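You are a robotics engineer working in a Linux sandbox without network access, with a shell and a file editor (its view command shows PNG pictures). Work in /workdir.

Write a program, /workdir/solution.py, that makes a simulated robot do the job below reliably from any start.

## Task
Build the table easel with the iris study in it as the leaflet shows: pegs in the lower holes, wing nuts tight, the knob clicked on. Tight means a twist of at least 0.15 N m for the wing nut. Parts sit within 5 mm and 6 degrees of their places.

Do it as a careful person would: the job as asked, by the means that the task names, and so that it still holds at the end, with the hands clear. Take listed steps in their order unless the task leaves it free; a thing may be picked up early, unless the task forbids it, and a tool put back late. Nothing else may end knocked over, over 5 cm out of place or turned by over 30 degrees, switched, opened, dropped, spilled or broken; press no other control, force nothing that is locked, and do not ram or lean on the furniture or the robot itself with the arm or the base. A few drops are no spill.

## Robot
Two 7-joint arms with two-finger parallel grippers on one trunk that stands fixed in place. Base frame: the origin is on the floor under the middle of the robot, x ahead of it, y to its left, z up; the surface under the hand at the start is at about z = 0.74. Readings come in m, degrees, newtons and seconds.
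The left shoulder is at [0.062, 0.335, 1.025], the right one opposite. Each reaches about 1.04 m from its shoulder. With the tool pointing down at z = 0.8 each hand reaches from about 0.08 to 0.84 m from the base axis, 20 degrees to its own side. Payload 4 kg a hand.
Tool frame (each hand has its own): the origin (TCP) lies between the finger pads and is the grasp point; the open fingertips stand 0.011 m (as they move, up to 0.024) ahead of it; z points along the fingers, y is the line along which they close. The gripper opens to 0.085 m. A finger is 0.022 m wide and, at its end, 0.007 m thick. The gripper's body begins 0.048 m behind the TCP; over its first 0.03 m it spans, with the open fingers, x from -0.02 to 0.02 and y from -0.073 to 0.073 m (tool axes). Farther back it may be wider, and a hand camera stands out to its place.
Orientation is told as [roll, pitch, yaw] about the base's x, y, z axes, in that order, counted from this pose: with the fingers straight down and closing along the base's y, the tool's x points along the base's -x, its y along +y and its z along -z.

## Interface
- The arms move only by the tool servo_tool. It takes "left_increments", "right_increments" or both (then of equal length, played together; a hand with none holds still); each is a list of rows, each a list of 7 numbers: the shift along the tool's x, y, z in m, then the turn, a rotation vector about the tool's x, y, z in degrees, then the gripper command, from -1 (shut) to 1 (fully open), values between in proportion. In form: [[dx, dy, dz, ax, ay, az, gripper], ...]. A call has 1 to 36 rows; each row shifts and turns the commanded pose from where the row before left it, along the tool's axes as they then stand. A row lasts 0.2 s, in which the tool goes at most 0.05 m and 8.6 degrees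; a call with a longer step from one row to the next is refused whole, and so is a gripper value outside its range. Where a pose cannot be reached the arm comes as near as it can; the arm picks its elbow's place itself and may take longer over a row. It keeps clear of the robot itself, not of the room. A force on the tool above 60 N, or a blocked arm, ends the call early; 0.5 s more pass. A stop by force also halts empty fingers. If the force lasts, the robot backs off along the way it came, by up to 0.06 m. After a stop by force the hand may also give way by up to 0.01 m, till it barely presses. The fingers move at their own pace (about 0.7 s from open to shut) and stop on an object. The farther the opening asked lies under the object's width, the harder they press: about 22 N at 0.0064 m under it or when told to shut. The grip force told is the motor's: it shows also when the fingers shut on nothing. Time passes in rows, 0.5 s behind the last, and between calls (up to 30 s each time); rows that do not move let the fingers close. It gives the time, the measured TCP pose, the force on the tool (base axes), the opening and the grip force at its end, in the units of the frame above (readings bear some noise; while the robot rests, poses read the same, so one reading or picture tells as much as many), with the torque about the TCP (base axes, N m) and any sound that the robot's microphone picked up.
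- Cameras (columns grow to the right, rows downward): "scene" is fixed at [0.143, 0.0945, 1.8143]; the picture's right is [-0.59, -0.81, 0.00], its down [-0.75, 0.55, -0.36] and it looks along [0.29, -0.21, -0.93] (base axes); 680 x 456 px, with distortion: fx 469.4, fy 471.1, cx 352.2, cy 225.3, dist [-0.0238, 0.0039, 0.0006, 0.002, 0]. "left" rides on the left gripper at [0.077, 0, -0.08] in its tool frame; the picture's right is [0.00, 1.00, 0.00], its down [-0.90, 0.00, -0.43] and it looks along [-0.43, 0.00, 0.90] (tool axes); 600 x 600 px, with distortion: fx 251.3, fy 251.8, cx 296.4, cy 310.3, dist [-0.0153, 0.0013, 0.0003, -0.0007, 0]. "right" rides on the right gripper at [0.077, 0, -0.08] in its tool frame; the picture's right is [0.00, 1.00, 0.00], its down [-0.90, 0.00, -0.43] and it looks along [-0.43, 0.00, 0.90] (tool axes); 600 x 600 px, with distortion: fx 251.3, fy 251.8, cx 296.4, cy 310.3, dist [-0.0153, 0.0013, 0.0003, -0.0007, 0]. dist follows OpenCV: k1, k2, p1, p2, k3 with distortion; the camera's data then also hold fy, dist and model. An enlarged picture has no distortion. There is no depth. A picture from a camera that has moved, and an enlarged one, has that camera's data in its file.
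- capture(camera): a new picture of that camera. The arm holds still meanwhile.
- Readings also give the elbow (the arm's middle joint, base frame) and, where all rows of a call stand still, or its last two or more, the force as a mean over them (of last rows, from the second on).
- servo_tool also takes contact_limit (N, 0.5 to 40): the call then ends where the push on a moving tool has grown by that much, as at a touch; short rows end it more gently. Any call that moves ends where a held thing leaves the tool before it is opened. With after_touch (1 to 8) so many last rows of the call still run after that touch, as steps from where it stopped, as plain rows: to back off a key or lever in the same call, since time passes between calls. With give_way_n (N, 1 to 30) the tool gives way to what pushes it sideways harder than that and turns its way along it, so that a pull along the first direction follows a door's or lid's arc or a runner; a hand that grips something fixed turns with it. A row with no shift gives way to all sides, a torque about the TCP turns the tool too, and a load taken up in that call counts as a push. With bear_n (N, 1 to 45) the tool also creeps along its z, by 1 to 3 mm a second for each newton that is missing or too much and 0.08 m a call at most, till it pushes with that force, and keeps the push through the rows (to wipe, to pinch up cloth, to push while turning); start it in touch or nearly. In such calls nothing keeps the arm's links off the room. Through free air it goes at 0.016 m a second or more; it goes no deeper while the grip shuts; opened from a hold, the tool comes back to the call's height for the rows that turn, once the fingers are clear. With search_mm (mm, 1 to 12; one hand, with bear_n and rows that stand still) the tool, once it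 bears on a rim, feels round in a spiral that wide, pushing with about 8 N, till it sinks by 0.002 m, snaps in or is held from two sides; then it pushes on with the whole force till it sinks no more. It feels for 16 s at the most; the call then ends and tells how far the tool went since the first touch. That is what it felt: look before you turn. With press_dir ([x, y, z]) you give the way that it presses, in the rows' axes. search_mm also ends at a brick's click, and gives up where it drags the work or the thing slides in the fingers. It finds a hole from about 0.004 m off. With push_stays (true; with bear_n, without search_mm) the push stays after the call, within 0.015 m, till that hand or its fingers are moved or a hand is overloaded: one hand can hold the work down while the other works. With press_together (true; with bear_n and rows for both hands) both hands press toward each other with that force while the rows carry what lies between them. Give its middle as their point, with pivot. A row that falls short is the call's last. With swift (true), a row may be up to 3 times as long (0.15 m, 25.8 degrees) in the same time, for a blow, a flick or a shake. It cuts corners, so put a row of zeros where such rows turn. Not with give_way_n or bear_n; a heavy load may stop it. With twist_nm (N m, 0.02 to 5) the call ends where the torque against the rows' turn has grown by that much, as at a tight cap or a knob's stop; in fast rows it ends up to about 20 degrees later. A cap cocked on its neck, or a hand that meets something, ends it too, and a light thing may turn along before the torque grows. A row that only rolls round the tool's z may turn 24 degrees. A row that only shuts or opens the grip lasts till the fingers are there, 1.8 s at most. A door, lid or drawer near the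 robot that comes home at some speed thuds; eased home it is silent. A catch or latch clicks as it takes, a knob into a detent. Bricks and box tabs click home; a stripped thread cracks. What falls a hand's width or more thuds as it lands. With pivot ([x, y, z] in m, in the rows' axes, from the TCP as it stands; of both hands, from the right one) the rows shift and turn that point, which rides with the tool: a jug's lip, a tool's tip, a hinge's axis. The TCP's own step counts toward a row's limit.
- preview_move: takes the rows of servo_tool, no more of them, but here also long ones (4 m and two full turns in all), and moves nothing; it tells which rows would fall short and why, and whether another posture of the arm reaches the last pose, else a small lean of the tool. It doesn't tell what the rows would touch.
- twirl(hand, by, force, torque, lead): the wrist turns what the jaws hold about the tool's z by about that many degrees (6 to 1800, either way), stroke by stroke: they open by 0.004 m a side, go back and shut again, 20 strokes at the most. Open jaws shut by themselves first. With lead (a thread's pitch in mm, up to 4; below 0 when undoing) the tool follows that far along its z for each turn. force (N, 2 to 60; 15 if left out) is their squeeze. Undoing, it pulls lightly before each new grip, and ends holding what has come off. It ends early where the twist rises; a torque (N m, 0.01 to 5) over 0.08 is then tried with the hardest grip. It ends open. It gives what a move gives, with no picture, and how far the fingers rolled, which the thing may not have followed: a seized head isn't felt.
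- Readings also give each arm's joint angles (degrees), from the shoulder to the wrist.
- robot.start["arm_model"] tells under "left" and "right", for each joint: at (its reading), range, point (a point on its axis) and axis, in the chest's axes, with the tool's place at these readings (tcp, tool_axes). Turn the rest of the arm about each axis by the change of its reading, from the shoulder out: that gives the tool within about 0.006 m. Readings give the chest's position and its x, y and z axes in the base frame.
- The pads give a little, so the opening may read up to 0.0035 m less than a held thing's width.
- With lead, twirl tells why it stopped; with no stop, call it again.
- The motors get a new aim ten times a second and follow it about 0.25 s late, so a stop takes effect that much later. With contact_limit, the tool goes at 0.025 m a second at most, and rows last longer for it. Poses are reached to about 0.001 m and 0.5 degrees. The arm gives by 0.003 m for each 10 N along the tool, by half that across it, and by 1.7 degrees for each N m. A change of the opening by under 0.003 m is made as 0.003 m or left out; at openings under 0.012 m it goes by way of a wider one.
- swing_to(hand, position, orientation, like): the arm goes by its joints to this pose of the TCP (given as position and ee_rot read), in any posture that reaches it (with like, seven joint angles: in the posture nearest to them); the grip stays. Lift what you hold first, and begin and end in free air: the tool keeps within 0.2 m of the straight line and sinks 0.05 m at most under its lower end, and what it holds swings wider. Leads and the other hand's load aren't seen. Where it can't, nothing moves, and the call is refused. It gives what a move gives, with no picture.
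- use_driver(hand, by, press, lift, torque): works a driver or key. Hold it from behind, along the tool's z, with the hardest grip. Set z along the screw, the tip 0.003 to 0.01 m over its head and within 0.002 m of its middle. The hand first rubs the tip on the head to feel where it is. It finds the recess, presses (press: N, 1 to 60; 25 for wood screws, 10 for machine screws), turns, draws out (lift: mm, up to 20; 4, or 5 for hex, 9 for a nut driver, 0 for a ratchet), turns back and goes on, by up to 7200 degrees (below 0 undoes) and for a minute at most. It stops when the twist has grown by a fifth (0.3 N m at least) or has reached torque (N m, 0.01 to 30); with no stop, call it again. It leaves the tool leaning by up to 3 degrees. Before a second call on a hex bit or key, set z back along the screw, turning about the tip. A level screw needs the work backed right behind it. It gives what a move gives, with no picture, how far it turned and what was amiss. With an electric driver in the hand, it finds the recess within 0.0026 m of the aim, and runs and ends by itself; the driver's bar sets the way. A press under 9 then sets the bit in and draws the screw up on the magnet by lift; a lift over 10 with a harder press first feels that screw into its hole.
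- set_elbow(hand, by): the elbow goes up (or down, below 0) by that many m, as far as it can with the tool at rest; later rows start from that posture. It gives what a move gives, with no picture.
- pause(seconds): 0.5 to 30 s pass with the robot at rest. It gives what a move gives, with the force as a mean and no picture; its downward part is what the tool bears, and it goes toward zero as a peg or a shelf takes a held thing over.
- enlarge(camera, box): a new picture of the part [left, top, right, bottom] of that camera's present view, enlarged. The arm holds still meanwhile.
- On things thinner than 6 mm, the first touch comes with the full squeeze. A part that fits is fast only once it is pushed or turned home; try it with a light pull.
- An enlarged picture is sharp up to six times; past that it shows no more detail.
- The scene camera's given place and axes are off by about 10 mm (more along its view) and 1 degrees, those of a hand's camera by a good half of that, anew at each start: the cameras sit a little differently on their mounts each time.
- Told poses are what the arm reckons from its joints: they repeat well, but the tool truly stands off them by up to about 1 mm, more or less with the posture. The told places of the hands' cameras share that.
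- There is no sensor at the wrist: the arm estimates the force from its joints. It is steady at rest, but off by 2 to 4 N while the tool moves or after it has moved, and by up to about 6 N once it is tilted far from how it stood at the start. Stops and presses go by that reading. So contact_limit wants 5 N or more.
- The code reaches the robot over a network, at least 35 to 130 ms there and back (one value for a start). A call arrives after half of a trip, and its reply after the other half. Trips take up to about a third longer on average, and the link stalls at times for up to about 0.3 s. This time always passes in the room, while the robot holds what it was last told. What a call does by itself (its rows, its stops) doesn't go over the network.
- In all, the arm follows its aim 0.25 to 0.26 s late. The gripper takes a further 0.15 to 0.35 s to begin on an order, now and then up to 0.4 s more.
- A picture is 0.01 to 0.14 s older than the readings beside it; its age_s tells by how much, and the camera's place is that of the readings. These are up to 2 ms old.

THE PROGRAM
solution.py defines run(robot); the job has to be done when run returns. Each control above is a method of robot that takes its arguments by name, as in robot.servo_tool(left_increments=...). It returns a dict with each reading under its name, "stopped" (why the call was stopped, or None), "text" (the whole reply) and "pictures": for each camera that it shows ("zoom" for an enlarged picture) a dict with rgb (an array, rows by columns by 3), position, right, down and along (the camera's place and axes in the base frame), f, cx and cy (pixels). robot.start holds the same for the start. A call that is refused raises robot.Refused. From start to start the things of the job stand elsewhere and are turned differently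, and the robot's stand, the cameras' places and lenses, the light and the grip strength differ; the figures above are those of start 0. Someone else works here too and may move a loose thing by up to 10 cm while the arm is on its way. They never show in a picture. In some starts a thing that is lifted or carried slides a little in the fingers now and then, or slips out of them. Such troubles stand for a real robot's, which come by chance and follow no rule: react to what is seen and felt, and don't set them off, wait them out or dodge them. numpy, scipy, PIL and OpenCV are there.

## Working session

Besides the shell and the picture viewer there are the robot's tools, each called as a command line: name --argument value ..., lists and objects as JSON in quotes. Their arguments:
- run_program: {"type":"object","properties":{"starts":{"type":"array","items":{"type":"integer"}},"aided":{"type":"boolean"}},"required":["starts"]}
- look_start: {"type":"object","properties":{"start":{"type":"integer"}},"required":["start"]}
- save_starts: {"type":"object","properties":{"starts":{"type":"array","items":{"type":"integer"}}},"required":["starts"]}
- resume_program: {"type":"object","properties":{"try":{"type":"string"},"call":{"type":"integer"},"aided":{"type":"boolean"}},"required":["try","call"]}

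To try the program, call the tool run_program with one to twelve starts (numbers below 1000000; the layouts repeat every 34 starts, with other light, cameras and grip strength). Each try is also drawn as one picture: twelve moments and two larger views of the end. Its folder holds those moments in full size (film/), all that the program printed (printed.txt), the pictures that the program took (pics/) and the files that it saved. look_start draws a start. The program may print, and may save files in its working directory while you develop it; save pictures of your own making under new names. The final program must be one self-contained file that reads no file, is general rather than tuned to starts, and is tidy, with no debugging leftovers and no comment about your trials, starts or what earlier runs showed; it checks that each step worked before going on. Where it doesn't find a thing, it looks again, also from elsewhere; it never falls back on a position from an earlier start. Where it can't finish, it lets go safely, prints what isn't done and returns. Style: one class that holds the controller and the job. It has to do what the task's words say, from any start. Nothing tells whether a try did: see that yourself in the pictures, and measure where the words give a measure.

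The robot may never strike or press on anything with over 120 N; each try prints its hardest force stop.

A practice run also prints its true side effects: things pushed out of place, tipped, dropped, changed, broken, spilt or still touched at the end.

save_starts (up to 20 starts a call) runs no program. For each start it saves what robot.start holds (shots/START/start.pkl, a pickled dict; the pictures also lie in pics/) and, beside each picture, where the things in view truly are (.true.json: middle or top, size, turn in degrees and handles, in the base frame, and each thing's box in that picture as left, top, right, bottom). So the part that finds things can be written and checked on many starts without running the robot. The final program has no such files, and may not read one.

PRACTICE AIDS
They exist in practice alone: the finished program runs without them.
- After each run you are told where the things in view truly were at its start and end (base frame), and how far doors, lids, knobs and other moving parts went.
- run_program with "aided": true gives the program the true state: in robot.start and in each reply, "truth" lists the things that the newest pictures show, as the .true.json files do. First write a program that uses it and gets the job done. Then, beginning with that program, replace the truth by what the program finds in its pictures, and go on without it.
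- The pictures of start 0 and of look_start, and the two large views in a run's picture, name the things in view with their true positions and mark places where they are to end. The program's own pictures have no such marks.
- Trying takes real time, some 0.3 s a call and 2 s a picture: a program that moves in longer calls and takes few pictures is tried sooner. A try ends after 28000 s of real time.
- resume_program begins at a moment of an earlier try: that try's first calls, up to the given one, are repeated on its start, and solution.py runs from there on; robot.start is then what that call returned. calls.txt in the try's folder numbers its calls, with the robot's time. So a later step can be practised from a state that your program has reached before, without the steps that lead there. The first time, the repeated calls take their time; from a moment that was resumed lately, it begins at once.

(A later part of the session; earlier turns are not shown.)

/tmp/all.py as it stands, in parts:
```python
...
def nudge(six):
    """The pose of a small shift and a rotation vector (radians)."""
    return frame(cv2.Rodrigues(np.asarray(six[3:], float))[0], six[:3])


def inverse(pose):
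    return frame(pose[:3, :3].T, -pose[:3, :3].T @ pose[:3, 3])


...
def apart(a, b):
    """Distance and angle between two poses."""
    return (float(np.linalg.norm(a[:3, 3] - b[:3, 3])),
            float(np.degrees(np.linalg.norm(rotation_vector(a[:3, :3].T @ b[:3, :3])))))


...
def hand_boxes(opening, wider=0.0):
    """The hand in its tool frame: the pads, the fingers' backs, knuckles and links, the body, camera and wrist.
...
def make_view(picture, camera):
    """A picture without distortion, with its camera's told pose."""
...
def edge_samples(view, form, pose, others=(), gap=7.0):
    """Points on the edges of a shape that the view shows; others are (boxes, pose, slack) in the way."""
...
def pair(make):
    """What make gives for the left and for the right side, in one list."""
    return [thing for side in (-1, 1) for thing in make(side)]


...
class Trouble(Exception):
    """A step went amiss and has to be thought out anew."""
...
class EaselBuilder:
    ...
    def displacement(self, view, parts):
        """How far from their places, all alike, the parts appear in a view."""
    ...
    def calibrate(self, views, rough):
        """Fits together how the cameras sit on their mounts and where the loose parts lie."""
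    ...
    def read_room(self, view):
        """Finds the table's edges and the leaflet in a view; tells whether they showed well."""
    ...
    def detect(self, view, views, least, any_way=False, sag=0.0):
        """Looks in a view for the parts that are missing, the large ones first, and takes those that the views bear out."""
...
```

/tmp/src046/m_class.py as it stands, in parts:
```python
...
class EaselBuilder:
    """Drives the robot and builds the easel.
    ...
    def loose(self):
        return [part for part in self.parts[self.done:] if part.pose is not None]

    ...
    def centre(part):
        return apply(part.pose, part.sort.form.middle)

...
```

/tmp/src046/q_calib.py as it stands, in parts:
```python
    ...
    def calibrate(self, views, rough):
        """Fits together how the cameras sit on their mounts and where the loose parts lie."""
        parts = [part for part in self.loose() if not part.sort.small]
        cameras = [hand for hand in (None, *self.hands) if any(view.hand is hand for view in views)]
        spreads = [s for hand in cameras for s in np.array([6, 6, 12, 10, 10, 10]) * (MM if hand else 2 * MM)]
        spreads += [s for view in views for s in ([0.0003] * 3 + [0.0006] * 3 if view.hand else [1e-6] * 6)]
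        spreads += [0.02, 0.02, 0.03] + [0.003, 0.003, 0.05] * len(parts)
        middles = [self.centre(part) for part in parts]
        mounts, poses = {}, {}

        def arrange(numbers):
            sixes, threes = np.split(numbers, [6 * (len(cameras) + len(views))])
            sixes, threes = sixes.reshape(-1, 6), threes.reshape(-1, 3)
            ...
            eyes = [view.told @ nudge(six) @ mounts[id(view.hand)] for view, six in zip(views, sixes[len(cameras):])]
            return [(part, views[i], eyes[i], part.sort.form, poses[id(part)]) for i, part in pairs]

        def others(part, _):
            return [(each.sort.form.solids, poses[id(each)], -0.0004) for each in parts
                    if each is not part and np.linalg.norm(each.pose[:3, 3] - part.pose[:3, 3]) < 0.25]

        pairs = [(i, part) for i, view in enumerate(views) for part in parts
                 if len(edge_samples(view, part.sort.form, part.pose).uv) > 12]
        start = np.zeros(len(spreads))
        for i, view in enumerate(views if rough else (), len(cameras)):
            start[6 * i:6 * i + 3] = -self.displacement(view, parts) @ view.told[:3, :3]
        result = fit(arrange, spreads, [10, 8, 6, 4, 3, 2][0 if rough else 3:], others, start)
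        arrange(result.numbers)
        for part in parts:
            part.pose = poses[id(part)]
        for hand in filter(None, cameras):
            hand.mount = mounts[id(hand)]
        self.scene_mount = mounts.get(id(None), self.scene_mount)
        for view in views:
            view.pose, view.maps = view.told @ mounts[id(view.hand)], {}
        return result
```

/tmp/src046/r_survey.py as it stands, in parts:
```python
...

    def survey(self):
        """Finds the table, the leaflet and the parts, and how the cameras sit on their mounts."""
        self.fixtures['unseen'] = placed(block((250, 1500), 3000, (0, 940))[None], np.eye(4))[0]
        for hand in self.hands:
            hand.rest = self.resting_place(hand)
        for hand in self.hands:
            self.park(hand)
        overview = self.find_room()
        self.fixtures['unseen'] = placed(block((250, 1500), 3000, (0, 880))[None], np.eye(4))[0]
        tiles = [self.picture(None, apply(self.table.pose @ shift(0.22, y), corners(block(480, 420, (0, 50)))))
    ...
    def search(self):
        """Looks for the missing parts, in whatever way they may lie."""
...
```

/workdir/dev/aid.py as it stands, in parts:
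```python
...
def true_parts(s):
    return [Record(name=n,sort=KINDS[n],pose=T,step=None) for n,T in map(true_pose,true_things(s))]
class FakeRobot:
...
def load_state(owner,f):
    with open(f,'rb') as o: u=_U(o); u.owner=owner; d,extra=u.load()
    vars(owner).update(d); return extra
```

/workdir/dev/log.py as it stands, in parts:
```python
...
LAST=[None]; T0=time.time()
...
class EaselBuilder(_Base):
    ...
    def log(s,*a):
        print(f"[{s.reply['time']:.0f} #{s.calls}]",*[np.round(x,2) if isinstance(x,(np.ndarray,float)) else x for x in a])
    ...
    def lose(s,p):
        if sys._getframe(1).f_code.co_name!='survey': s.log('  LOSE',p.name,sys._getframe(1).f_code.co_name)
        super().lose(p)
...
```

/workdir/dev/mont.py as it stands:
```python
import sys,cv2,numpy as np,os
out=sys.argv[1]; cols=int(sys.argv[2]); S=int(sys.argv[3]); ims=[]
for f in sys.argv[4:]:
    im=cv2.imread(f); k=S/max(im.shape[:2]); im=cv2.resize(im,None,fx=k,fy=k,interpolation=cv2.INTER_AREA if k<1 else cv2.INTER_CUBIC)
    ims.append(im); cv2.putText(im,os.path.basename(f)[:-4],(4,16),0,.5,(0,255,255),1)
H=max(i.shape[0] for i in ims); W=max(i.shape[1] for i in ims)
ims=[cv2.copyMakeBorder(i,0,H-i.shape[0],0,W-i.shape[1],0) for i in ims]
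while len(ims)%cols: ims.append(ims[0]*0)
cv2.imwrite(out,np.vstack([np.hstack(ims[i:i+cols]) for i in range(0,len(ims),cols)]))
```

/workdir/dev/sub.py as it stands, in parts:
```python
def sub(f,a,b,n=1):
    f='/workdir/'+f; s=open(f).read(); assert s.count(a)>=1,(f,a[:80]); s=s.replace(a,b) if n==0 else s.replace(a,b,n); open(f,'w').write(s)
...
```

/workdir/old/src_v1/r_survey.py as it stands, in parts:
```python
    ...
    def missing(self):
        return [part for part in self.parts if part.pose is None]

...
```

```bash
cd /workdir; cat dev/load.py; cat dev/log.py | cut -c1-160 | head -150
```

```text
import sys,pickle,time,glob,json
sys.path.insert(0,'/workdir/dev')
_src=''.join(open(f).read() for f in sorted(glob.glob('/workdir/src/[a-z]_*.py')))
open('/tmp/all.py','w').write(_src)
exec(compile(_src,'/tmp/all.py','exec'))
exec(open('/workdir/dev/aid.py').read())
np.set_printoptions(precision=4,suppress=True,linewidth=160)

import traceback,sys
np.set_printoptions(suppress=True,linewidth=220)
_fit=fit
LAST=[None]; T0=time.time()
def fit(arrange,spread,reaches,others,start=None):
    r=_fit(arrange,spread,reaches,others,start); r.sights=[(v,cam,f,T,others(k,v)) for k,v,cam,f,T in arrange(r.numbers)]; LAST[0]=r; return r
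_Base=EaselBuilder
WALL=4500
STOP_AT=99
class Quit(BaseException): pass
class EaselBuilder(_Base):
    calls=0; truth=(); resumed=False; quit=False
    def __init__(s,robot):
        if 'arm_model' in robot.start and len(robot.start.get('pictures',{}))==3 and robot.start['time']<.1: super().__init__(robot)
        else:
            load_state(s,open('/workdir/dev/resume.txt').read().strip()); s.robot=robot; s.resumed=True
            if 'left_position' in robot.start: s.reply=robot.start
    def survey(s):
        if s.resumed: s.resumed=False; return
        try: s.tb(super().survey)
        finally:
            s.log('survey done; missing',[p.name for p in s.missing()],'mounts',*[np.r_[h.mount[:3,3]*1e3,np.degrees(rotation_vector(h.mount[:3,:3]))] for h in 
    def log(s,*a):
        print(f"[{s.reply['time']:.0f} #{s.calls}]",*[np.round(x,2) if isinstance(x,(np.ndarray,float)) else x for x in a])
    def call(s,control,**a):
        if time.time()-T0>WALL and not s.quit:
            s.quit=True; s.log('WALL LIMIT'); raise Quit()
        s.calls+=1; r=super().call(control,**a)
        if 'truth' in r: s.truth=r['truth']; s.watch()
        extra=[l for l in r['text'].split('\n') if not l.startswith(('left_','right_','chest','time','left joints','right joints'))]
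        if control not in('enlarge','capture') and (r['stopped'] or 'heard' in r['text'] or 'short' in r['text']):
            h=s.hands['right_increments' in a or a.get('hand')=='right']
            s.log('    call',control,[f.name for f in traceback.extract_stack()[-6:-1] if f.name not in('call','follow','go')][-3:],'F',s.reading(h,'force'),str
        return r
    def watch(s):
        if s.site is None or s.done<6: return
        s.pegs=getattr(s,'pegs',{})
        for k in s.truth:
            if k['name'] in('ledge peg','picture ledge'):
                c=apply(inverse(s.site),k['centre'])*1e3; key=k['name'],k['name']=='ledge peg' and c[0]>0
                v=np.r_[c,(k['yaw']-heading(s.site[:3,0])+90)%180-90,k['tilt']]
                if 55<c[2]<90 and abs(c[1])<30 and (key not in s.pegs or abs(v[2]-s.pegs[key][2])>.9 or abs(v[3:]-s.pegs[key][3:]).max()>2.5):
                    s.pegs[key]=v; s.log('    TRUE',k['name'],v.round(1))
    def draw(s,r,tag):
        views={id(v):v for v,*_ in r.sights}
        for i,v in enumerate(views.values()):
            old=v.pose; v.pose=next(c for vv,c,*_ in r.sights if vv is v)
            cv2.imwrite(f'f{s.calls:04d}_{tag}{i or ""}.jpg',draw_fit(v,[(f,T,o) for vv,_,f,T,o in r.sights if vv is v],label=f'{tag} t={s.reply["time"]:.0f} n=
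    def terr(s,p):
        c=s.centre(p); T=[(np.array(k['centre'])-c) for k in s.truth if TRUE_NAMES.get(k['name'])==p.name]
        return min(T,key=np.linalg.norm)*1e3 if T else ''
    def advance(s):
        dump_state(s,f'state{s.calls}.pkl'); t=time.process_time()
        if s.done>=STOP_AT: raise Quit()
        try: super().advance()
        except Trouble: raise
        except Exception: s.bug()
    def choose_site(s):
        t=time.process_time(); super().choose_site(); s.log('site',s.site[:2,3],heading(s.site[:3,0]),'done',s.done,'cpu',time.process_time()-t)
    def plan(s):
        t=time.process_time(); m=super().plan()
        if m.tool is None: s.log('PLAN shove',m.part.name,m.hand.name,float(m.cost),tdesc(m.way[1]),tdesc(m.way[2])); return m
        s.log('PLAN',s.done,m.part.name,m.hand.name,'seat' if m.step else 'stage',float(m.cost),'w',round(m.width*1e3),tdesc(m.part.pose@m.tool),'|',tdesc(m.goa
    def rated(s,name,pose,views,sag=0.,without=None):
        g=super().rated(name,pose,views,sag,without); who=sys._getframe(1).f_code.co_name
        if sys._getframe(3).f_code.co_name=='look_over' or sys._getframe(2).f_code.co_name=='look_over' and who!='verify':
            g.fit=LAST[0]; g.was=pose; s.gs.append(g)
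        elif who=='verify':
            s.vs.append(f"{name} {g.mark:.2f}" if g.sighted else f"({name} {g.share:.2f})")
        return g
    def likeliest(s,p,views,sag=0.):
        s.gs=[]; g=super().likeliest(p,views,sag)
        if s.gs: s.log('  look',p.name,'mark',g.mark,g.sighted,'share',float(g.share),'scores',[round(x.score) for x in s.gs],'up',g.pose[2,:3],'moved',(g.pose-
        return g
    def verify(s,view,parts,least):
        s.vs=[]; super().verify(view,parts,least)
        if parts: s.log('  verify',view.camera,', '.join(s.vs))
    def detect(s,view,views,least,any_way=False,sag=0.):
        before=s.missing(); t=time.process_time(); super().detect(view,views,least,any_way,sag)
        new=[p for p in before if p.pose is not None]
        if before and (new or any_way): s.log('  detect',view.camera,least,[(p.name,np.round(s.centre(p),3).tolist()) for p in new],'cpu',time.process_time()-t)
    def lose(s,p):
        if sys._getframe(1).f_code.co_name!='survey': s.log('  LOSE',p.name,sys._getframe(1).f_code.co_name)
        super().lose(p)
    def calibrate(s,views,rough):
        r=super().calibrate(views,rough); s.log('calibrate',r.count,float(r.share)); return r
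    def check_hold(s,h,*a):
        old=h.hold; v=super().check_hold(h,*a); d=old@inverse(h.hold); d=h.hold@inverse(old)
        s.log('  hold',bool(v),s.rr.count,float(s.rr.share),'slid',(apply(h.hold,h.load.sort.form.middle)-apply(old,h.load.sort.form.middle))*1e3,np.degrees(rot
    def refit(s,views,parts,*a):
        s.rr=super().refit(views,parts,*a)
        if sys._getframe(1).f_code.co_name not in('fit_hold','see_from_above'): s.log('  easel',s.rr.count,float(s.rr.share),s.rr.numbers*1e3); s.draw(s.rr,'eas
        return s.rr
    def measure(s,m,*a):
        r=super().measure(m,*a); off=inverse(s.target(m.step)@m.step.seat@m.turn)@m.part.pose; R=(m.step.seat@m.turn)[:3,:3]
        s.log('  meas',sys._getframe(1).f_code.co_name,'off',R@off[:3,3]*1e3,R@np.degrees(rotation_vector(off[:3,:3])),'part',np.array(r.seen[id(m.part)]),'mate
    def peek(s,m):
        s.log('  insight',np.linalg.eigvalsh(s.insight(m,m.hand.aim)).ravel()); super().peek(m)
    def post_watch(s,m):
        w=super().post_watch(m); s.log('  WATCH',w and tdesc(w.aim)); return w
    def lined_up(s,m,mouth,height):
        if height<0: s.log('  sink',apply(inverse(s.site),mouth)*1e3,'end',apply(inverse(s.site),m.part.pose[:3,3])*1e3)
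        return super().lined_up(m,mouth,height)
    def fit_hold(s,h,view):
        who=sys._getframe(1).f_code.co_name; old=h.hold; ok=super().fit_hold(h,view)
        if who=='measure' and (len(view)==1 or apart(old,h.hold)[1]>.4):
            d=h.hold@inverse(old); s.log('  REHOLD',ok,s.rr.count,float(s.rr.share),(apply(h.hold,h.load.sort.form.middle)-apply(old,h.load.sort.form.middle))*1
        return ok
    def slanted(s,m,end,offset,heights):
        if heights is not LEDGE_SLANTS[end]: s.log('  slant',end,s.across(m.step)[0]@offset*1e3,heights,'holes now',*[s.site[:3,:3].T@o*1e3-(0,0,113) for o in s
        return super().slanted(m,end,offset,heights)
    def push(s,h,pose):
        left=super().push(h,pose)
        if left>.0015: s.log('  push',sys._getframe(1).f_code.co_name,'left',left*1e3,'F',s.reading(h,'force'))
        return left
    def is_seated(s,views):
        ok=super().is_seated(views); p=s.built()[-1]; st=LEAFLET[s.done-1]; d=inverse(s.site@st.seat)@p.pose
        s.log('  seated',ok,p.name,np.array(LAST[0].seen[id(p)]),st.seat[:3,:3]@d[:3,3]*1e3,np.degrees(rotation_vector(d[:3,:3])),'true',s.terr(p)); s.draw(LAST
    def see_from_above(s,h,p):
        try: z=super().see_from_above(h,p); s.log('  above',p.name,np.array(s.rr.seen[id(p)]),z*1e3,s.rr.numbers[:4]*1e3,'true',s.terr(p)); return z
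        finally: s.draw(s.rr,'above_'+p.name)
    def twist(s,h,rows,**o):
        st=super().twist(h,rows,**o)
        s.log('    twist',round(st[0]),'q7',float(s.joints(h)[6]),'sq',float(s.reading(h,'gripper_force')),'open',float(s.reading(h,'opening'))*1e3,'T',s.readin
    def follow(s,h,poses,**o):
        st=super().follow(h,poses,**o); d,a=apart(s.tool(h),poses[-1])
        if not st and (d>.003 or a>2): s.log('    OFF',[f.name for f in traceback.extract_stack()[-5:-1]],d*1e3,a,'F',s.reading(h,'force'),s.joints(h),s.reply['
        return st
    def swing(s,h,pose,joints,splits=3):
        a=s.joints(h); n=s.calls
        try: super().swing(h,pose,joints,splits)
        finally:
            if s.calls==n+1: s.log('    swing',splits,h.name,np.round(a),'->',np.round(joints),'off',np.round(s.joints(h)-joints),'load' if h.load else '')
    def tb(s,f,*a):
        try: return f(*a)
        except Trouble: raise
        except Exception: s.bug()
    def review(s): s.log('REVIEW'); s.tb(super().review)
    def back_off(s): s.tb(super().back_off)
    def finish(s):
        dump_state(s,f'state{s.calls}.pkl'); super().finish(); s.log('END cpu',time.process_time(),'wall',time.time()-T0,'MB',__import__('resource').getrusage(0
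    def build(s):
        try: super().build()
        except Quit: pass
    def peg_pusher(s,peg,dip,ar):
        t=time.process_time(); st=super().peg_pusher(peg,dip,ar)
        if s.done<6: return st
        s.log('PUSHER',dip,None if st is None else (st.hand.name,st.opening,round(float(st.cost),1),tdesc(s.site@st.way[2])),'cpu',time.process_time()-t); s.peg
    def push_home(s,peg):
```

```bash
cd /workdir; head -22 runs/046_start27/calls.txt | cut -c1-150; ls runs/046_start27/pics | wc -l; ls runs/046_start27/*.pkl | head -3; cat dev/aid.py | cut -c1-170; cat runs/046_start27/pics/009_zoom.json; ls dev
```

```text
1 2.6 s servo_tool
2 6.5 s swing_to
3 6.6 s capture
4 6.9 s enlarge
5 6.9 s enlarge
6 7.0 s enlarge
7 10.3 s servo_tool
8 10.3 s enlarge
9 13.5 s servo_tool
10 13.6 s enlarge
11 16.9 s servo_tool
12 17.0 s enlarge
13 22.4 s servo_tool
14 25.9 s servo_tool
15 25.9 s enlarge
16 29.1 s servo_tool
17 29.1 s enlarge
18 33.1 s servo_tool
19 33.2 s enlarge
20 67.2 s swing_to
21 67.2 s enlarge
22 67.5 s capture
346
runs/046_start27/state111.pkl
runs/046_start27/state114.pkl
runs/046_start27/state126.pkl

# ---- dev aids
import json,pickle,time,os
TRUE_NAMES={'weighted easel sole':'sole','easel foot':'foot','easel upright':'upright','ledge peg':'peg','picture ledge':'ledge','top rail':'rail','easel mast':'mast','ir
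def true_things(s):
    t={}
    for c in ('scene','left','right'):
        for k in json.load(open(f'/workdir/shots/{s}/pics/000_{c}.true.json'))['things']:
            t[(k['name'],tuple(k['centre']))]=k
    return list(t.values())
def true_pose(k):
    n=TRUE_NAMES[k['name']]; R=turn('z',k['yaw'])
    if k['tilt']>45: R=R@(turn('y',-90) if n=='mast' else turn('x',-90 if n=='upright' else 90))
    T=R.copy(); T[:3,3]=np.array(k['centre'])-R[:3,:3]@KINDS[n].form.middle
    T[2,3]+=.74+.006*(n=='study')-apply(T,corners(KINDS[n].form.bounds))[:,2].min()
    return n,T
def true_parts(s):
    return [Record(name=n,sort=KINDS[n],pose=T,step=None) for n,T in map(true_pose,true_things(s))]
class FakeRobot:
    class Refused(Exception): pass
    def __init__(s,n): s.start=pickle.load(open(f'/workdir/shots/{n}/start.pkl','rb'))
def tdesc(T):
    return f"({T[0,3]:.3f},{T[1,3]:.3f},{T[2,3]:.3f}) tilt {np.degrees(np.arccos(np.clip(-T[2,2],-1,1))):.0f} dir {heading(T[:3,2]):.0f} camup {T[2,0]:.1f}"
def draw_fit(view,items,result=None,label=''):
    im=view.image[:,:,::-1].copy()
    for form,T,oth in items:
        s=edge_samples(view,form,T,oth,gap=5)
        if not len(s.uv): continue
        off,st=edge_matches(view,s,2); ok=((np.abs(off)<1.5)&(st>0)).any(1)
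        for u,k in zip(s.uv,ok): cv2.circle(im,tuple(np.round(u*16).astype(int)),14,(0,255,0) if k else (255,0,255),-1,cv2.LINE_AA,4)
    cv2.putText(im,label,(4,im.shape[0]-6),0,.5,(0,255,255),1)
    return im
class _P(pickle.Pickler):
    def persistent_id(s,o):
        if type(o) is Record:
            for k,v in KINDS.items():
                if o is v: return ('kind',k)
                if o is v.form: return ('form',k)
            for i,v in enumerate(LEAFLET):
                if o is v: return ('step',i)
        if o is s.owner: return ('self',0)
class _U(pickle.Unpickler):
    def persistent_load(s,p): return {'kind':lambda k:KINDS[k],'form':lambda k:KINDS[k].form,'step':lambda i:LEAFLET[i],'self':lambda _:s.owner}[p[0]](p[1])
def dump_state(owner,f,extra=None):
    d={k:v for k,v in vars(owner).items() if k not in('robot','reply')}; d['reply']={k:v for k,v in owner.reply.items() if k not in('pictures','truth')}
    for v in [d.get('scene')]+[h.lens for h in d['hands']]:
        if hasattr(v,'slopes'): del v.slopes
    with open(f,'wb') as o: p=_P(o); p.owner=owner; p.dump((d,extra))
def load_state(owner,f):
    with open(f,'rb') as o: u=_U(o); u.owner=owner; d,extra=u.load()
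    vars(owner).update(d); return extra
{"position": [0.4798, -0.0853, 1.0667], "right": [-0.8658, 0.5004, -0.0033], "down": [0.4513, 0.7836, 0.4269], "along": [0.2163, 0.3681, -0.9043], "f": 420.6, "cx": 297.3, "cy": 427.1, "age_s": 0.055}aid.py
base.py
census.py
crop.py
dbg1.py
dbg2.py
exp1.py
exp2.py
lab.py
load.py
log.py
meas.pkl
measure.py
measure2.py
mon.sh
mont.py
nutstat.py
oracle.py
picmap.py
plotlay.py
shapes_p.py
show.sh
smoke.py
stats.py
sub.py
synth.py
t1.py
t2.py
t_arm.py
truth.py
```

```bash
cd /workdir; cat src/c_vision.py
```

```text
# ---------------------------------------------------------------- pictures

def make_view(picture, camera):
    """A picture without distortion, with its camera's told pose."""
    image = picture['rgb']
    f, centre = float(picture['f']), np.array([picture['cx'], picture['cy']], float)
    if picture.get('dist') is not None:
        lens = np.array([[f, 0, centre[0]], [0, picture.get('fy', f), centre[1]], [0, 0, 1]])
        ideal = np.array([[f, 0, centre[0]], [0, f, centre[1]], [0, 0, 1]])
        image = cv2.undistort(image, lens, np.asarray(picture['dist'], float), None, ideal)
    axes = np.stack([picture['right'], picture['down'], picture['along']], 1)
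    told = frame(Rotation.from_matrix(axes).as_matrix(), picture['position'])
    return Record(camera=camera, image=image, f=f, centre=centre, told=told, pose=told,
                  size=np.array(image.shape[1::-1]), blockers=[], maps={})


def pixels(view, seen):
    """Pixels of points that are given in the camera's frame."""
    return view.centre + view.f * seen[..., :2] / np.maximum(seen[..., 2:], 1e-3)


def project(view, points):
    return pixels(view, apply(inverse(view.pose), points))


def on_plane(view, uv, height):
    uv = np.asarray(uv, float)
    rays = np.concatenate([(uv - view.centre) / view.f, np.ones(uv.shape[:-1] + (1,))], -1) @ view.pose[:3, :3].T
    return view.pose[:3, 3] + rays * ((height - view.pose[2, 3]) / np.minimum(rays[..., 2:], -1e-6))


def hidden(points, eye, boxes, slack):
    """Whether any of the boxes, made smaller by slack, lies between each point and the eye."""
    if not len(boxes) or not len(points):
        return np.zeros(len(points), bool)
    way = eye - points
    way = np.where(np.abs(way) < 1e-9, 1e-9, way)[:, None]
    a = (boxes[:, :, 0] + slack - points[:, None]) / way
    b = (boxes[:, :, 1] - slack - points[:, None]) / way
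    enter, leave = np.minimum(a, b).max(2), np.maximum(a, b).min(2)
    return ((enter < leave) & (leave > 0) & (enter < 1)).any(1)


def edge_table(form, eye):
    """The shape's edges and the outlines of its rods as seen from the eye, fillets allowed for."""
    start, end, first, second = form.start, form.end, form.first, form.second
    sight = unit(eye - (start + end) / 2)
    a, b = (first * sight).sum(1), (second * sight).sum(1)
    facing = np.where(form.convex, np.maximum(a, b) > 0.03, np.minimum(a, b) > 0.03)
    outline = form.convex & (np.minimum(a, b) <= 0)
    facing &= form.sharp | outline
    out = unit(np.cross(end - start, sight))
    out *= np.sign((out * (first + second)).sum(1))[:, None]
    offset = form.radius[:, None] * (np.where(outline[:, None], out, unit(first + second)) - first - second)
    start, end = start + offset, end + offset
    for x, y, z0, z1, radius in form.rods:
        to = (eye - (x, y, 0)) * (1, 1, 0)
        near = min(radius / max(np.linalg.norm(to), 1e-6), 1.0)
        for side in (-1, 1):
            normal = near * unit(to) + side * np.sqrt(1 - near ** 2) * np.cross(UP, unit(to))
            start = np.vstack([start, (x, y, z0) + radius * normal])
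            end = np.vstack([end, (x, y, z1) + radius * normal])
            facing, outline, out = np.append(facing, near < 0.5), np.append(outline, True), np.vstack([out, normal])
    return start, end, facing, outline, out


def edge_samples(view, form, pose, others=(), gap=7.0):
    """Points on the edges of a shape that the view shows; others are (boxes, pose, slack) in the way."""
    to_camera = inverse(view.pose) @ pose
    eye = inverse(to_camera)[:3, 3]
    start, end, facing, outline, out = edge_table(form, eye)
    depth = np.maximum(np.minimum(apply(to_camera, start)[:, 2], apply(to_camera, end)[:, 2]), 0.05)
    across = np.linalg.norm(np.cross(end - start, unit(eye - (start + end) / 2)), axis=1)
    spread = np.cumsum(np.minimum(view.f * across / depth / gap, 150) * facing)
    count = np.diff(np.floor(spread + 0.5), prepend=0).astype(int)
    edge = np.repeat(np.arange(len(start)), count)
    share = (np.arange(len(edge)) - np.repeat(np.cumsum(count) - count, count) + 0.5) / np.maximum(count[edge], 1)
    points = start[edge] + share[:, None] * (end - start)[edge]
    seen = apply(to_camera, points)
    uv = pixels(view, seen)
    keep = (seen[:, 2] > 0.02) & (uv > 4).all(1) & (uv < view.size - 5).all(1)
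    keep[keep] = ~hidden(points[keep] + 0.0015 * unit(eye - points[keep]), eye, form.solids,
                         0.0001 + 0.4 * form.radius.max())
    for boxes, place, slack in (*others, *view.blockers):
        into = inverse(place) @ pose
        keep[keep] = ~hidden(apply(into, points[keep]), apply(into, eye), boxes, slack)
    edge, points, uv = edge[keep], points[keep], uv[keep]
    along = unit(pixels(view, apply(to_camera, points + 1e-4 * unit(end - start)[edge])) - uv)
    normal = along[:, ::-1] * (1, -1)
    normal *= np.where(((pixels(view, apply(to_camera, points + 1e-4 * out[edge])) - uv) * normal).sum(1) < 0,
                       -1, 1)[:, None]
    return Record(points=points, uv=uv, normal=normal, edge=edge, share=share[keep], outline=outline[edge])


def slopes(view):
    """The picture's gradients along its columns and rows, with the dark tones stretched."""
    if not hasattr(view, 'slopes'):
        image = cv2.GaussianBlur(view.image.astype(np.float32), (0, 0), 0.7)
        image = 255 * ((image + 12) / 267) ** 0.75
        view.slopes = [cv2.Scharr(image, cv2.CV_32F, *d, scale=1 / 32) for d in ((1, 0), (0, 1))]
    return view.slopes


def edge_profiles(view, samples, reach):
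    """How strong an edge the picture shows at each step across each sample."""
    steps = np.arange(-reach - 1, reach + 2)
    along = samples.normal[:, ::-1] * (-1, 1)
    total = np.zeros((2, len(along), len(steps), 3), np.float32)
    for side in (-1.5, 0, 1.5):
        at = ((samples.uv + side * along)[:, None] + steps[:, None] * samples.normal[:, None]).astype(np.float32)
        for k, slope in enumerate(slopes(view)):
            total[k] += cv2.remap(slope, at[..., 0], at[..., 1], cv2.INTER_LINEAR) / 3
    across, lengthwise = (np.linalg.norm(total[0] * d[:, None, :1] + total[1] * d[:, None, 1:], axis=2)
                          for d in (samples.normal, along))
    return steps, across, lengthwise


def edge_matches(view, samples, reach, keep=3):
    """For each sample the offsets and strengths of the best picture edges within reach pixels."""
    steps, across, lengthwise = edge_profiles(view, samples, reach)
    before, here, after = across[:, :-2], across[:, 1:-1], across[:, 2:]
    peak = (here > before) & (here >= after) & (here > 2.5) & (here > 2 * lengthwise[:, 1:-1])
    offset = steps[1:-1] + 0.5 * (before - after) / np.minimum(before - 2 * here + after, -1e-6) * peak
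    strength = peak * here / (here + 8)
    best = np.argsort(-strength * np.exp(-0.5 * (offset / reach) ** 2), 1)[:, :keep]
    return np.take_along_axis(offset, best, 1), np.take_along_axis(strength, best, 1)


def fit(arrange, spread, reaches, others, start=None):
    """Fits numbers with the given spreads (or covariance), so that the shapes' edges lie on the pictures' edges.

    arrange(numbers) lists (key, view, camera pose, shape, pose). reaches are the search widths,
    in pixels, of the rounds. The result holds the numbers, their uncertainty and, for each
    listed sight, the number of samples and the share of them that found an edge.
    """
    spread = np.linalg.cholesky(spread) if np.ndim(spread) == 2 else np.diag(spread)
    numbers = np.zeros(len(spread)) if start is None else np.linalg.solve(spread, start)
    information, support = np.eye(len(spread)), []

    def in_camera(x):
        return [inverse(camera) @ pose for _, _, camera, _, pose in arrange(spread @ x)]

    for reach in reaches:
        sights, now = arrange(spread @ numbers), in_camera(numbers)
        probes = [in_camera(numbers + 1e-3 * e) for e in np.eye(len(spread))]
        rows, offsets, strengths, weights, owners = [], [], [], [], []
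        for i, (key, view, camera, form, pose) in enumerate(sights):
            view.pose = camera
            samples = edge_samples(view, form, pose, others(key, view))
            if len(samples.uv) < 6:
                continue
            row = np.zeros((len(samples.uv), len(spread)))
            for k, probe in enumerate(probes):
                if np.abs(probe[i] - now[i]).max() > 1e-13:
                    row[:, k] = ((pixels(view, apply(probe[i], samples.points)) - samples.uv)
                                 * samples.normal).sum(1) / 1e-3
            offset, strength = edge_matches(view, samples, int(np.ceil(reach)))
            rows.append(row)
            offsets.append(offset)
            strengths.append(strength)
            weights.append(1 / (1 + np.bincount(samples.edge)[samples.edge] / 8))
            owners.append(np.full(len(row), i))
        if not rows:
            support = [(0, 0.0)] * len(sights)
            break
        rows, offsets, strengths, weights, owners = map(np.concatenate, (rows, offsets, strengths, weights, owners))
        step = np.zeros(len(spread))
        for width in np.maximum(reach * np.array([0.6, 0.45, 0.35, 0.25, 0.2, 0.2]), 0.7):
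            miss = offsets - (rows @ step)[:, None]
            belief = strengths / (1 + (miss / width) ** 2) ** 2
            pick = belief.argmax(1)[:, None]
            weight = weights * np.take_along_axis(belief, pick, 1)[:, 0] / width ** 2
            information = rows.T @ (rows * weight[:, None]) + np.eye(len(spread))
            step = np.linalg.solve(information, rows.T @ (weight * np.take_along_axis(offsets, pick, 1)[:, 0]) - numbers)
        numbers = numbers + step
        found = ((np.abs(offsets - (rows @ step)[:, None]) < 1.5) & (strengths > 0)).any(1)
        support = [(int((owners == i).sum()), float(found[owners == i].mean()) if (owners == i).any() else 0.0)
                   for i in range(len(sights))]
    cover = spread @ np.linalg.inv(information) @ spread.T
    count = sum(n for n, _ in support)
    return Record(numbers=spread @ numbers, cover=cover, error=np.sqrt(np.diag(cover)), support=support, count=count,
                  share=sum(n * s for n, s in support) / max(count, 1))
```

```bash
cd /workdir; cat src/m_class.py; cat > dev/resurvey.py <<'E'
exec(open('/workdir/dev/load.py').read())
import os
from PIL import Image
def survey_views(run,n):
    b=EaselBuilder(FakeRobot(n if n<36 else n%34))
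    st=sorted(glob.glob(f'/workdir/runs/{run}/state*.pkl'),key=lambda f:int(f.split('state')[-1][:-4]))
    fs=sorted(f for f in glob.glob(f'/workdir/runs/{run}/pics/0[0-4]*.json') if not os.path.basename(f).startswith('000') and 'true' not in f)[:10]
    out=[]
    for i,f in enumerate(fs):
        p=json.load(open(f)); p['rgb']=np.array(Image.open(f[:-5]+'.png').convert('RGB'))
        hand=None if i<4 else b.hands[(i-4)//3]
        v=make_view(p,hand.name if hand else 'scene'); v.hand=hand
        if hand:
            v.tool=v.told@inverse(hand.camera); v.blockers=[(hand_boxes(.085)[:9],v.tool,0.)]
        out.append(v)
    return b,out[0],out[1:4],out[4:]
E
cat > /tmp/t.py <<'E'
exec(open('/workdir/dev/resurvey.py').read())
b,ov,tiles,views=survey_views('046_start27',27)
print(b.read_room(ov))
for view in views:
    if sum(not part.sort.small for part in b.loose()) < 4:
        b.detect(view, [view], 0.7, sag=8)
T=true_parts(27)
def err():
    print([(p.name,(min((b.centre(p)-b.centre(q) for q in T if q.name==p.name),key=np.linalg.norm)*1e3).round(1).tolist()) for p in b.loose()])
err()
parts=[p for p in b.loose() if not p.sort.small]
for v in views+tiles: print(v.camera,b.displacement(v,parts)*1e3,[len(edge_samples(v,p.sort.form,p.pose).uv) for p in parts])
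r=b.calibrate(views+tiles,True); print(r.count,r.share,np.round(r.support,2).tolist()); err()
E
export OMP_NUM_THREADS=1; python3 /tmp/t.py
```

```text
# ---------------------------------------------------------------- the job

class Trouble(Exception):
    """A step went amiss and has to be thought out anew."""


def first_of(things):
    return next(filter(None, things), None)


def slant_cost(tools, unlike=()):
    """What it costs to look with the tool in each of these poses; it has to be turned well away from those unlike."""
    alike = [any(apart(tool, pose)[1] < 80 for pose in unlike) for tool in tools]
    return np.where(alike, np.inf, np.degrees(np.arccos(np.clip(-tools[:, 2, 2], -1, 1))) / 25)


WIDE_OPEN = 0.085
LIFT = 0.07
FLOOR_ROOM = 0.0007
GRAZE = 0.0025
TOUCH = 6.0
PATIENCE = 45
OUT_OF_REACH = 'its way is out of reach'
HANDY = np.array([0.47, -0.05])
CAMERA = frame(Rotation.from_matrix([[0, -0.902, -0.431], [1, 0, 0], [0, -0.431, 0.902]]).as_matrix(), (0.077, 0, -0.08))
CAMERA_PLAY = (2, 2, 2, 0.3, 0.3, 0.3)
EASEL_ROOM = np.array([block(214, 54, (0, 28)), block(180, (-88, 78), (0, 52))])
RACK = block(72, 52, (-6, 13))
RACK_FLOOR = 0.006
CHEST = block((-150, 155), 920, (780, 905))
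POLE = block(80, 80, (905, 1900))

# The places beside its measured middle where a seat may truly lie.
OFFSETS = plane_grid(np.zeros(3), 0.00301, 0.0001)[..., :2]

# How high, in mm, the ledge's two holes are over the uprights' tops: at first, with one end in, and with both.
LEDGE_SLANTS = ((3, 10), (-5, 3), (-9, -4.5))

# A foot that catches above this height is off along the sole; one that catches below it, across the sole.
NOTCH_CATCH = 0.0142

# The pads turn a wing nut as paddles, one on each wing; their squeeze times 0.055 m is the twist.
PADDLE_OPENING = 0.017
CLEAR_OF_WINGS = 0.044
PADDLE_HEIGHT = 0.2045
TIGHT_SQUEEZE = 4.8
TIGHT_HEIGHT = 0.202
KNOB_TOP = 0.273

# A fingertip that pushes a peg home rises from a dip, to lift the peg's head, to a point past its end; all in mm.
PEG_DIPS = (8, 6, 4.5, 2.5)
PEG_PAST = (0, 2, 2)


class EaselBuilder:
    """Drives the robot and builds the easel.

    parts lists the parts in the order of the leaflet; the first so many that are done stand in
    the easel, whose frame is the site. A part that has to be looked for has no pose.
    """

    def __init__(self, robot):
        self.robot, self.reply = robot, robot.start
        chest = np.array(robot.start['chest position'])
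        self.hands = [Record(name=name, arm=make_arm(robot.start['arm_model'][name], chest), opening=WIDE_OPEN,
                             load=None, hold=None, width=0.0, origin=None, escape=[], mount=np.eye(4), doubt=1.0,
                             pictures=0) for name in ('left', 'right')]
        for hand in self.hands:
            hand.aim = self.tool(hand)
            hand.lens = make_view(robot.start['pictures'][hand.name], hand.name)
            hand.camera = inverse(hand.aim) @ hand.lens.told
        self.scene = make_view(robot.start['pictures']['scene'], 'scene')
        self.scene_mount = np.eye(4)
        self.height = 0.74
        self.middle = on_plane(self.scene, self.scene.centre, self.height)
        head = block(140, 140, 140) + self.scene.told[:3, 3, None]
        self.fixtures = {'robot': placed(np.array([CHEST, POLE, head]), np.eye(4))[0]}
        self.table = self.site = self.reserved = self.cover = None
        self.parts = [Record(name=step.name, sort=KINDS[step.name], pose=None, last=self.middle, shunned=[],
                             hemmed=(None, False), room=np.zeros((0, 5, 3)), layings=0, shoves=0, fast=step.name not in ('nut', 'knob')) for step in LEAFLET]
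        self.done, self.mirages, self.ghosts = 0, [], []
        self.clicked, self.unsure, self.spent = False, None, [0] * (len(LEAFLET) + 1)
        self.random = np.random.default_rng(1)

    def built(self):
        return self.parts[:self.done]

    def loose(self):
        return [part for part in self.parts[self.done:] if part.pose is not None]

    def missing(self):
        return [part for part in self.parts if part.pose is None]

    def number(self, part):
        return next(i for i, each in enumerate(self.parts) if each is part)

    @staticmethod
    def centre(part):
        return apply(part.pose, part.sort.form.middle)

    def lose(self, part):
        """Takes a part for missing; till the next search is over, the arms keep out of where it stood on the table."""
        if part.pose is not None:
            hull = hull_at(part.sort, part.pose)
            self.ghosts += [hull] * bool(lowest(hull[None])[0] < self.height + 0.01)
            part.last, part.pose, part.layings = self.centre(part), None, 0

    def disbelieve(self, part):
        """Takes a part for lost; whatever looks like it in the same place counts for less from now on."""
        self.mirages.append((part.name, self.centre(part)))
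        self.lose(part)
True
[('foot', [8.8, 4.8, -0.0]), ('upright', [8.9, 5.2, -0.0]), ('peg', [9.0, 1.2, -0.0]), ('peg', [7.1, 3.1, -0.0]), ('trough', [4.6, 2.2, -0.0]), ('nut', [7.8, 0.6, -0.0]), ('mast', [10.5, 8.2, -0.0]), ('knob', [8.4, 1.3, -0.0])]
left [0. 0. 0.] [154, 131, 161, 149]
left [-12.5   5.    0. ] [169, 127, 145, 139]
left [-24.1667 -13.3333   0.    ] [229, 132, 194, 277]
right [ -5.8333 -11.6667   0.    ] [146, 105, 72, 64]
right [-3.75 -5.    0.  ] [136, 97, 40, 89]
right [ 13.8235 -31.6176   0.    ] [128, 0, 0, 0]
scene [ 7.5 -5.   0. ] [83, 52, 95, 56]
scene [ 7.5 -5.   0. ] [94, 51, 21, 38]
scene [ 0. -0.  0.] [0, 0, 0, 0]
3366 0.8600713012477719 [[157.0, 0.85], [132.0, 0.98], [165.0, 0.79], [153.0, 0.98], [170.0, 0.93], [127.0, 0.98], [153.0, 0.82], [144.0, 0.99], [217.0, 0.92], [125.0, 0.91], [187.0, 0.79], [262.0, 1.0], [141.0, 0.86], [87.0, 0.93], [82.0, 0.93], [72.0, 1.0], [137.0, 0.52], [71.0, 0.77], [40.0, 0.4], [95.0, 0.85], [143.0, 0.35], [84.0, 0.95], [50.0, 0.96], [95.0, 0.75], [56.0, 0.98], [94.0, 0.9], [53.0, 0.98], [31.0, 0.74], [43.0, 0.98]]
[('foot', [-0.2, 0.7, -0.0]), ('upright', [0.6, 0.9, -0.0]), ('peg', [9.0, 1.2, -0.0]), ('peg', [7.1, 3.1, -0.0]), ('trough', [-3.7, -4.8, -0.0]), ('nut', [7.8, 0.6, -0.0]), ('mast', [0.3, 1.1, -0.0]), ('knob', [8.4, 1.3, -0.0])]
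```

```bash
cd /workdir; cat > /tmp/p.py <<'E'
exec(open('dev/sub.py').read())
f='src/r_survey.py'
sub(f,'''        for view in views:
            if sum(not part.sort.small for part in self.loose()) < 4:
                self.detect(view, [view], 0.7, sag=8)
        if sum(not part.sort.small for part in self.loose()) < 3:
            raise Trouble('too few parts are in sight')
        self.calibrate(views + tiles, True)
        for part in self.loose():
            self.lose(part)
        self.fixtures.pop('rack', None)
        overview.pose = overview.told @ (overview.hand.mount if overview.hand else self.scene_mount)
        self.read_room(overview)
        for least, view in itertools.product((0.75, 0.65), tiles + views):
            self.detect(view, views + tiles, least)
        self.calibrate(views + tiles, False)
        self.search()
''','''        self.sight_in(overview, tiles, views)
        self.search()
''')
sub(f,'''    def survey(self):
''','''    def sight_in(self, overview, tiles, views):
        """Finds the parts and how the cameras sit on their mounts, each from the other, till the views agree."""
        for view in views:
            if sum(not part.sort.small for part in self.loose()) < 4:
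                self.detect(view, [view], 0.7, sag=8)
        for _ in range(3):
            if sum(not part.sort.small for part in self.loose()) < 3:
                break
            self.calibrate(views + tiles, True)
            for part in self.loose():
                self.lose(part)
            self.fixtures.pop('rack', None)
            overview.pose = overview.told @ (overview.hand.mount if overview.hand else self.scene_mount)
            self.read_room(overview)
            for least, view in itertools.product((0.75, 0.65), tiles + views):
                self.detect(view, views + tiles, least)
            if self.calibrate(views + tiles, False) > 0.82 * 0.97 ** (self.spent[0] - 1):
                return
        self.scene_mount = np.eye(4)
        for hand in self.hands:
            hand.mount = np.eye(4)
        for part in self.loose():
            self.lose(part)
        raise Trouble('the views of the parts do not agree')

    def survey(self):
''')
f='src/q_calib.py'
sub(f,'''        """Fits together how the cameras sit on their mounts and where the loose parts lie."""''','''        """Fits together how the cameras sit on their mounts and where the loose parts lie.

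        Tells what share of the parts' edges is found in the pictures of the camera that fits worst.
        """''')
sub(f,'''                 if len(edge_samples(view, part.sort.form, part.pose).uv) > 12]
''','''                 if len(edge_samples(view, part.sort.form, part.pose).uv) > 12]
        pairs = [pair for pair in pairs if not rough or sum(i == pair[0] for i, _ in pairs) > 1]
''')
sub(f,'''            view.pose, view.maps = view.told @ mounts[id(view.hand)], {}
        return result
''','''            view.pose, view.maps = view.told @ mounts[id(view.hand)], {}
        counts, shares = np.transpose(result.support)
        owners = [np.array([views[i].hand is hand for i, _ in pairs]) for hand in cameras]
        return min(counts[own] @ shares[own] / max(counts[own].sum(), 1) for own in owners)
''')
sub('dev/log.py',"r=super().calibrate(views,rough); s.log('calibrate',r.count,float(r.share)); return r","r=super().calibrate(views,rough); s.log('calibrate',LAST[0].count,float(LAST[0].share),float(r)); return r")
E
python3 /tmp/p.py; cat src/t_job.py; cat > dev/calibtest.py <<'E'
exec(open('/workdir/dev/resurvey.py').read())
import re
def trial(run,seed):
    n=int(run.split('start')[1]); b,ov,tiles,views=survey_views(run,n); b.spent[0]=1
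    true=EaselBuilder.__new__(EaselBuilder); load_state(true,sorted(glob.glob(f'/workdir/runs/{run}/state*.pkl'),key=lambda f:int(f.split('state')[-1][:-4]))[0])
    rng=np.random.default_rng(seed*100+n); want={}
    for h,m in ((None,true.scene_mount),(b.hands[0],true.hands[0].mount),(b.hands[1],true.hands[1].mount)):
        new=nudge(rng.normal(size=6)*np.r_[.004,.004,.008,np.radians([.45,.45,.45])]*(1 if h else 1.8)) if seed else m
        want[id(h)]=new
        for v in [ov]+tiles+views:
            if v.hand is h: v.told=v.pose=v.told@m@inverse(new)
    b.read_room(ov); log=[]; cal=b.calibrate
    b.calibrate=lambda *a:(log.append(cal(*a)),log[-1])[1]
    t=time.time()
    try: b.sight_in(ov,tiles,views); ok=''
    except Trouble as e: ok=str(e)
    T=true_parts(n); E=[min((np.linalg.norm(b.centre(p)-b.centre(q)) for q in T if q.name==p.name))*1e3 for p in b.loose()]
    print(run,seed,ok,np.round(log,2),'missing',[p.name for p in b.missing()],'err max %.1f mean %.1f'%(max(E or [0]),np.mean(E or [0])),[np.round([apart(h.mount,want[id(h)])[0]*1e3,apart(h.mount,want[id(h)])[1]],1).tolist() for h in b.hands],'%.0f s'%(time.time()-t),flush=True)
for run in sys.argv[1].split(','):
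    for seed in map(int,sys.argv[2].split(',')): trial(run,seed)
E
export OMP_NUM_THREADS=1; (python3 dev/calibtest.py 046_start27,046_start20,046_start21,046_start22 0,1 > /tmp/c1.txt 2>&1 &  python3 dev/calibtest.py 046_start23,046_start24,046_start26,046_start28 0,1 > /tmp/c2.txt 2>&1; wait); cat /tmp/c1.txt /tmp/c2.txt
```

```text
    # ------------------------------------------------------------ the job

    def advance(self):
        """Does the next thing that brings the easel on."""
        part = next((part for part in self.built()[::-1] if not part.fast), None)
        if part:
            self.unsure = part
            {'nut': self.tighten, 'knob': self.click_on, 'peg': self.push_home}[part.name](part)
            self.unsure = None
            return
        name = LEAFLET[self.done].name
        if any(part.last is not None for part in self.missing()) or all(part.name != name for part in self.loose()):
            self.search()
        if all(part.name != name for part in self.loose()):
            self.spent[self.done] += PATIENCE // 4
            self.unsure = self.done and next(part for part in self.missing() if part.name == name)
            for part in self.loose():
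                self.lose(part)
            raise Trouble(f'the {name} is not to be found')
        if self.site is None:
            self.choose_site()
            return
        move = self.plan()
        if move.tool is None:
            self.shove(move)
            return
        self.pick(move)
        if move.step and self.done:
            self.clicked, self.unsure = False, move.part
            self.seat(move)
            self.unsure = None
        else:
            self.lay(move.hand, move.goal, move.tool, move.place, move.lean)
            if move.step:
                self.enter(move.part)
                self.site = move.part.pose
        move.part.shunned = []

    def back_off(self):
        """Draws the hands out of where they are, and lays what they hold back where it came from."""
        for hand in self.hands:
            way, hand.escape = hand.escape, []
            if way and hand.load is None and self.reading(hand, 'gripper_force') > 1:
                self.set_jaws(hand, self.reading(hand, 'opening') + FINGER_ROOM)
            if not all(self.push(hand, pose) < 0.012 for pose in way) and hand.load is not None:
                part = hand.load
                self.let_go(hand, -LIFT * hand.aim[:3, 2])
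                self.lose(part)
            if hand.load is not None:
                self.lay(hand, hand.origin.pose, inverse(hand.origin.pose) @ hand.origin.tool, hand.origin.joints)

    def set_down(self, hand):
        """Lowers what a hand still holds till it touches, and lets go of it there."""
        if hand.load is not None:
            self.push(hand, moved(hand.aim, (self.height - hand.aim[2, 3]) * UP))
            self.let_go(hand, LIFT * UP)

    def relocate(self, views):
        """Finds the easel in the views, wherever near its site it has been shoved; tells how well it shows."""
        spots = plane_grid(self.site[:3, 3], 0.12, 0.003).reshape(-1, 3)
        yaws, starts = heading(self.site[:3, 0]) + np.arange(-36, 37, 1.5), []
        for view, (part, step) in itertools.product(views, zip(self.built()[:3], LEAFLET)):
            stuff = foreground(view, part.sort.tone, (), self.height)
            places = best_places(view, stuff, outline_of(part.sort, step.seat), spots, yaws, 2)
            starts += [inverse(self.site) @ place for place, _ in places]
        self.level()
        return self.refit(views, self.built(), self.site, (4, 4, 1, 0, 0, 3), starts, 0.006).share

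    def review(self):
        """Looks at the easel from two sides, to tell whether its last part has left it or the next has fallen in."""
        height = max(self.centre(part)[2] for part in self.built())
        views = self.look_around(self.hands, np.array([*self.site[:2, 3], (height + self.height) / 2]), 0.3, [(20, 40)] * 2)
        last, doubted, self.unsure = self.built()[-1], self.unsure, None
        for peg in self.parts[PEGS] if self.done > RAIL else ():
            peg.fast = False
        if not views:
            return
        checked = last.fast and (last is doubted or not last.sort.small and self.number(doubted) >= self.done)
        if self.relocate(views) < 0.5 and self.done == 1:
            self.strike_off(last)
            self.site = None
        elif self.done > 1 and checked and not self.is_seated(views):
            self.strike_off(last)
        elif self.done < len(LEAFLET) and doubted.pose is None and doubted.name == LEAFLET[self.done].name:
            step, nut = LEAFLET[self.done], doubted.name == 'nut'
            doubted.pose = self.target(step) @ step.seat
            starts = [turn('z', angle) for angle in range(15, 180, 15) if nut]
            result = self.refit(views, [doubted], doubted.pose, PLAY[step.name], starts, 0.003)
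            if result.count > 20 and result.share > (0.3 if nut and doubted.last is None else 0.65):
                doubted.last = None
                self.enter(doubted)
            else:
                doubted.pose = None

    def is_finished(self):
        return self.done == len(LEAFLET) and all(part.fast for part in self.parts)

    def build(self):
        """Builds the easel; after a trouble it backs off, looks again and goes on, as long as its patience lasts."""
        tasks = [self.survey]
        while (tasks or not self.is_finished()) and max(self.spent) < PATIENCE:
            task = tasks.pop(0) if tasks else self.advance
            self.spent[self.done] += 1
            try:
                task()
            except Exception as trouble:
                print(f'With {self.done} parts in place: {trouble}.')
                tasks = [self.back_off] + [self.survey] * ('unseen' in self.fixtures) + [self.review] * bool(self.unsure)

    def finish(self):
        """Lets go of everything, clears the hands away and tells what is not done."""
        for hand, task in itertools.product(self.hands, (lambda _: self.back_off(), self.set_down, self.park)):
            try:
                task(hand)
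            except Exception as trouble:
                print(f'While clearing away: {trouble}.')
        undone = [part.name for number, part in enumerate(self.parts) if number >= self.done or not part.fast]
        print('Not done: ' + ', '.join(undone) + '.' if undone else 'The easel is built.')


def run(robot):
    builder = EaselBuilder(robot)
    builder.build()
    builder.finish()
046_start27 0  [0.88 0.88] missing [] err max 1.9 mean 1.1 [[0.9, 0.4], [11.6, 0.6]] 21 s
046_start27 1  [0.9  0.88] missing [] err max 1.8 mean 1.0 [[0.9, 0.4], [11.6, 0.6]] 20 s
046_start20 0  [0.92 0.89] missing [] err max 1.8 mean 1.0 [[0.0, 0.0], [0.0, 0.0]] 20 s
046_start20 1  [0.92 0.89] missing [] err max 1.8 mean 1.0 [[0.0, 0.0], [0.0, 0.0]] 19 s
046_start21 0  [0.87 0.86] missing [] err max 3.5 mean 1.7 [[0.0, 0.0], [0.0, 0.0]] 22 s
046_start21 1  [0.87 0.86] missing [] err max 3.2 mean 1.7 [[0.0, 0.0], [0.0, 0.0]] 29 s
046_start22 0  [0.92 0.91] missing [] err max 2.2 mean 1.3 [[0.0, 0.0], [0.0, 0.0]] 20 s
046_start22 1  [0.92 0.91] missing [] err max 2.2 mean 1.3 [[0.0, 0.0], [0.0, 0.0]] 21 s
046_start23 0  [0.89 0.91] missing [] err max 2.0 mean 1.0 [[0.0, 0.0], [0.0, 0.0]] 24 s
046_start23 1  [0.53 0.61 0.92 0.91] missing [] err max 2.0 mean 1.0 [[0.0, 0.0], [0.0, 0.0]] 44 s
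046_start24 0  [0.85 0.87] missing ['study'] err max 1.5 mean 0.7 [[0.0, 0.0], [0.0, 0.0]] 28 s
046_start24 1  [0.85 0.87] missing ['study'] err max 1.4 mean 0.7 [[0.0, 0.0], [0.0, 0.0]] 28 s
046_start26 0  [0.92 0.92] missing [] err max 2.5 mean 1.6 [[0.0, 0.0], [0.0, 0.0]] 22 s
046_start26 1  [0.92 0.92] missing [] err max 2.5 mean 1.6 [[0.0, 0.0], [0.0, 0.0]] 23 s
046_start28 0  [0.94 0.93] missing [] err max 2.7 mean 1.2 [[0.0, 0.0], [0.0, 0.0]] 23 s
046_start28 1  [0.94 0.92] missing [] err max 2.7 mean 1.2 [[0.0, 0.0], [0.0, 0.0]] 22 s
```

```bash
cd /workdir; grep -n -i "study\|With \|REVIEW" runs/046_start24/printed.txt | cut -c1-220 | head -30; python3 - <<'E'
import json
for c in ('scene',):
    for k in json.load(open(f'/workdir/shots/24/pics/000_{c}.true.json'))['things']:
        if 'stud' in k['name'] or 'rack' in k['name'] or 'leaf' in k['name']: print(k)
E
```

```text
36:[158 #56] survey done; missing ['study'] mounts [-3.03 -2.75 -5.25  0.35 -0.6   0.39] [-1.13 -1.82 -7.59  0.13 -0.85 -0.56]
384:With 11 parts in place: the nut is not where it was.
416:With 11 parts in place: the nut sits askew in the fingers.
419:[1117 #598] REVIEW
591:With 13 parts in place: the study is not to be found.
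592:[1544 #791] REVIEW
647:With 13 parts in place: the study is not to be found.
648:[1675 #845] REVIEW
700:With 13 parts in place: the study is not to be found.
701:Not done: study, clamp, knob.
{'name': 'iris study', 'centre': [0.758, 0.065, 0.819], 'size': [0.1, 0.012, 0.147], 'yaw': -40.0, 'tilt': 0, 'foot_top_z': [0.746, 0.893], 'box': [351, 76, 405, 124]}
```

```bash
cd /workdir; ls runs/046_start24/film; python3 dev/mont.py /tmp/m.jpg 3 600 runs/046_start24/pics/00[4-7]*.png runs/046_start24/pics/009*.png runs/046_start24/pics/01[24]*.png 2>&1 | tail -1
```

```text
00_0s.png
01_65s.png
02_131s.png
03_203s.png
04_284s.png
05_441s.png
06_604s.png
07_931s.png
08_1089s.png
09_1274s.png
10_1572s.png
11_1795s.png
```

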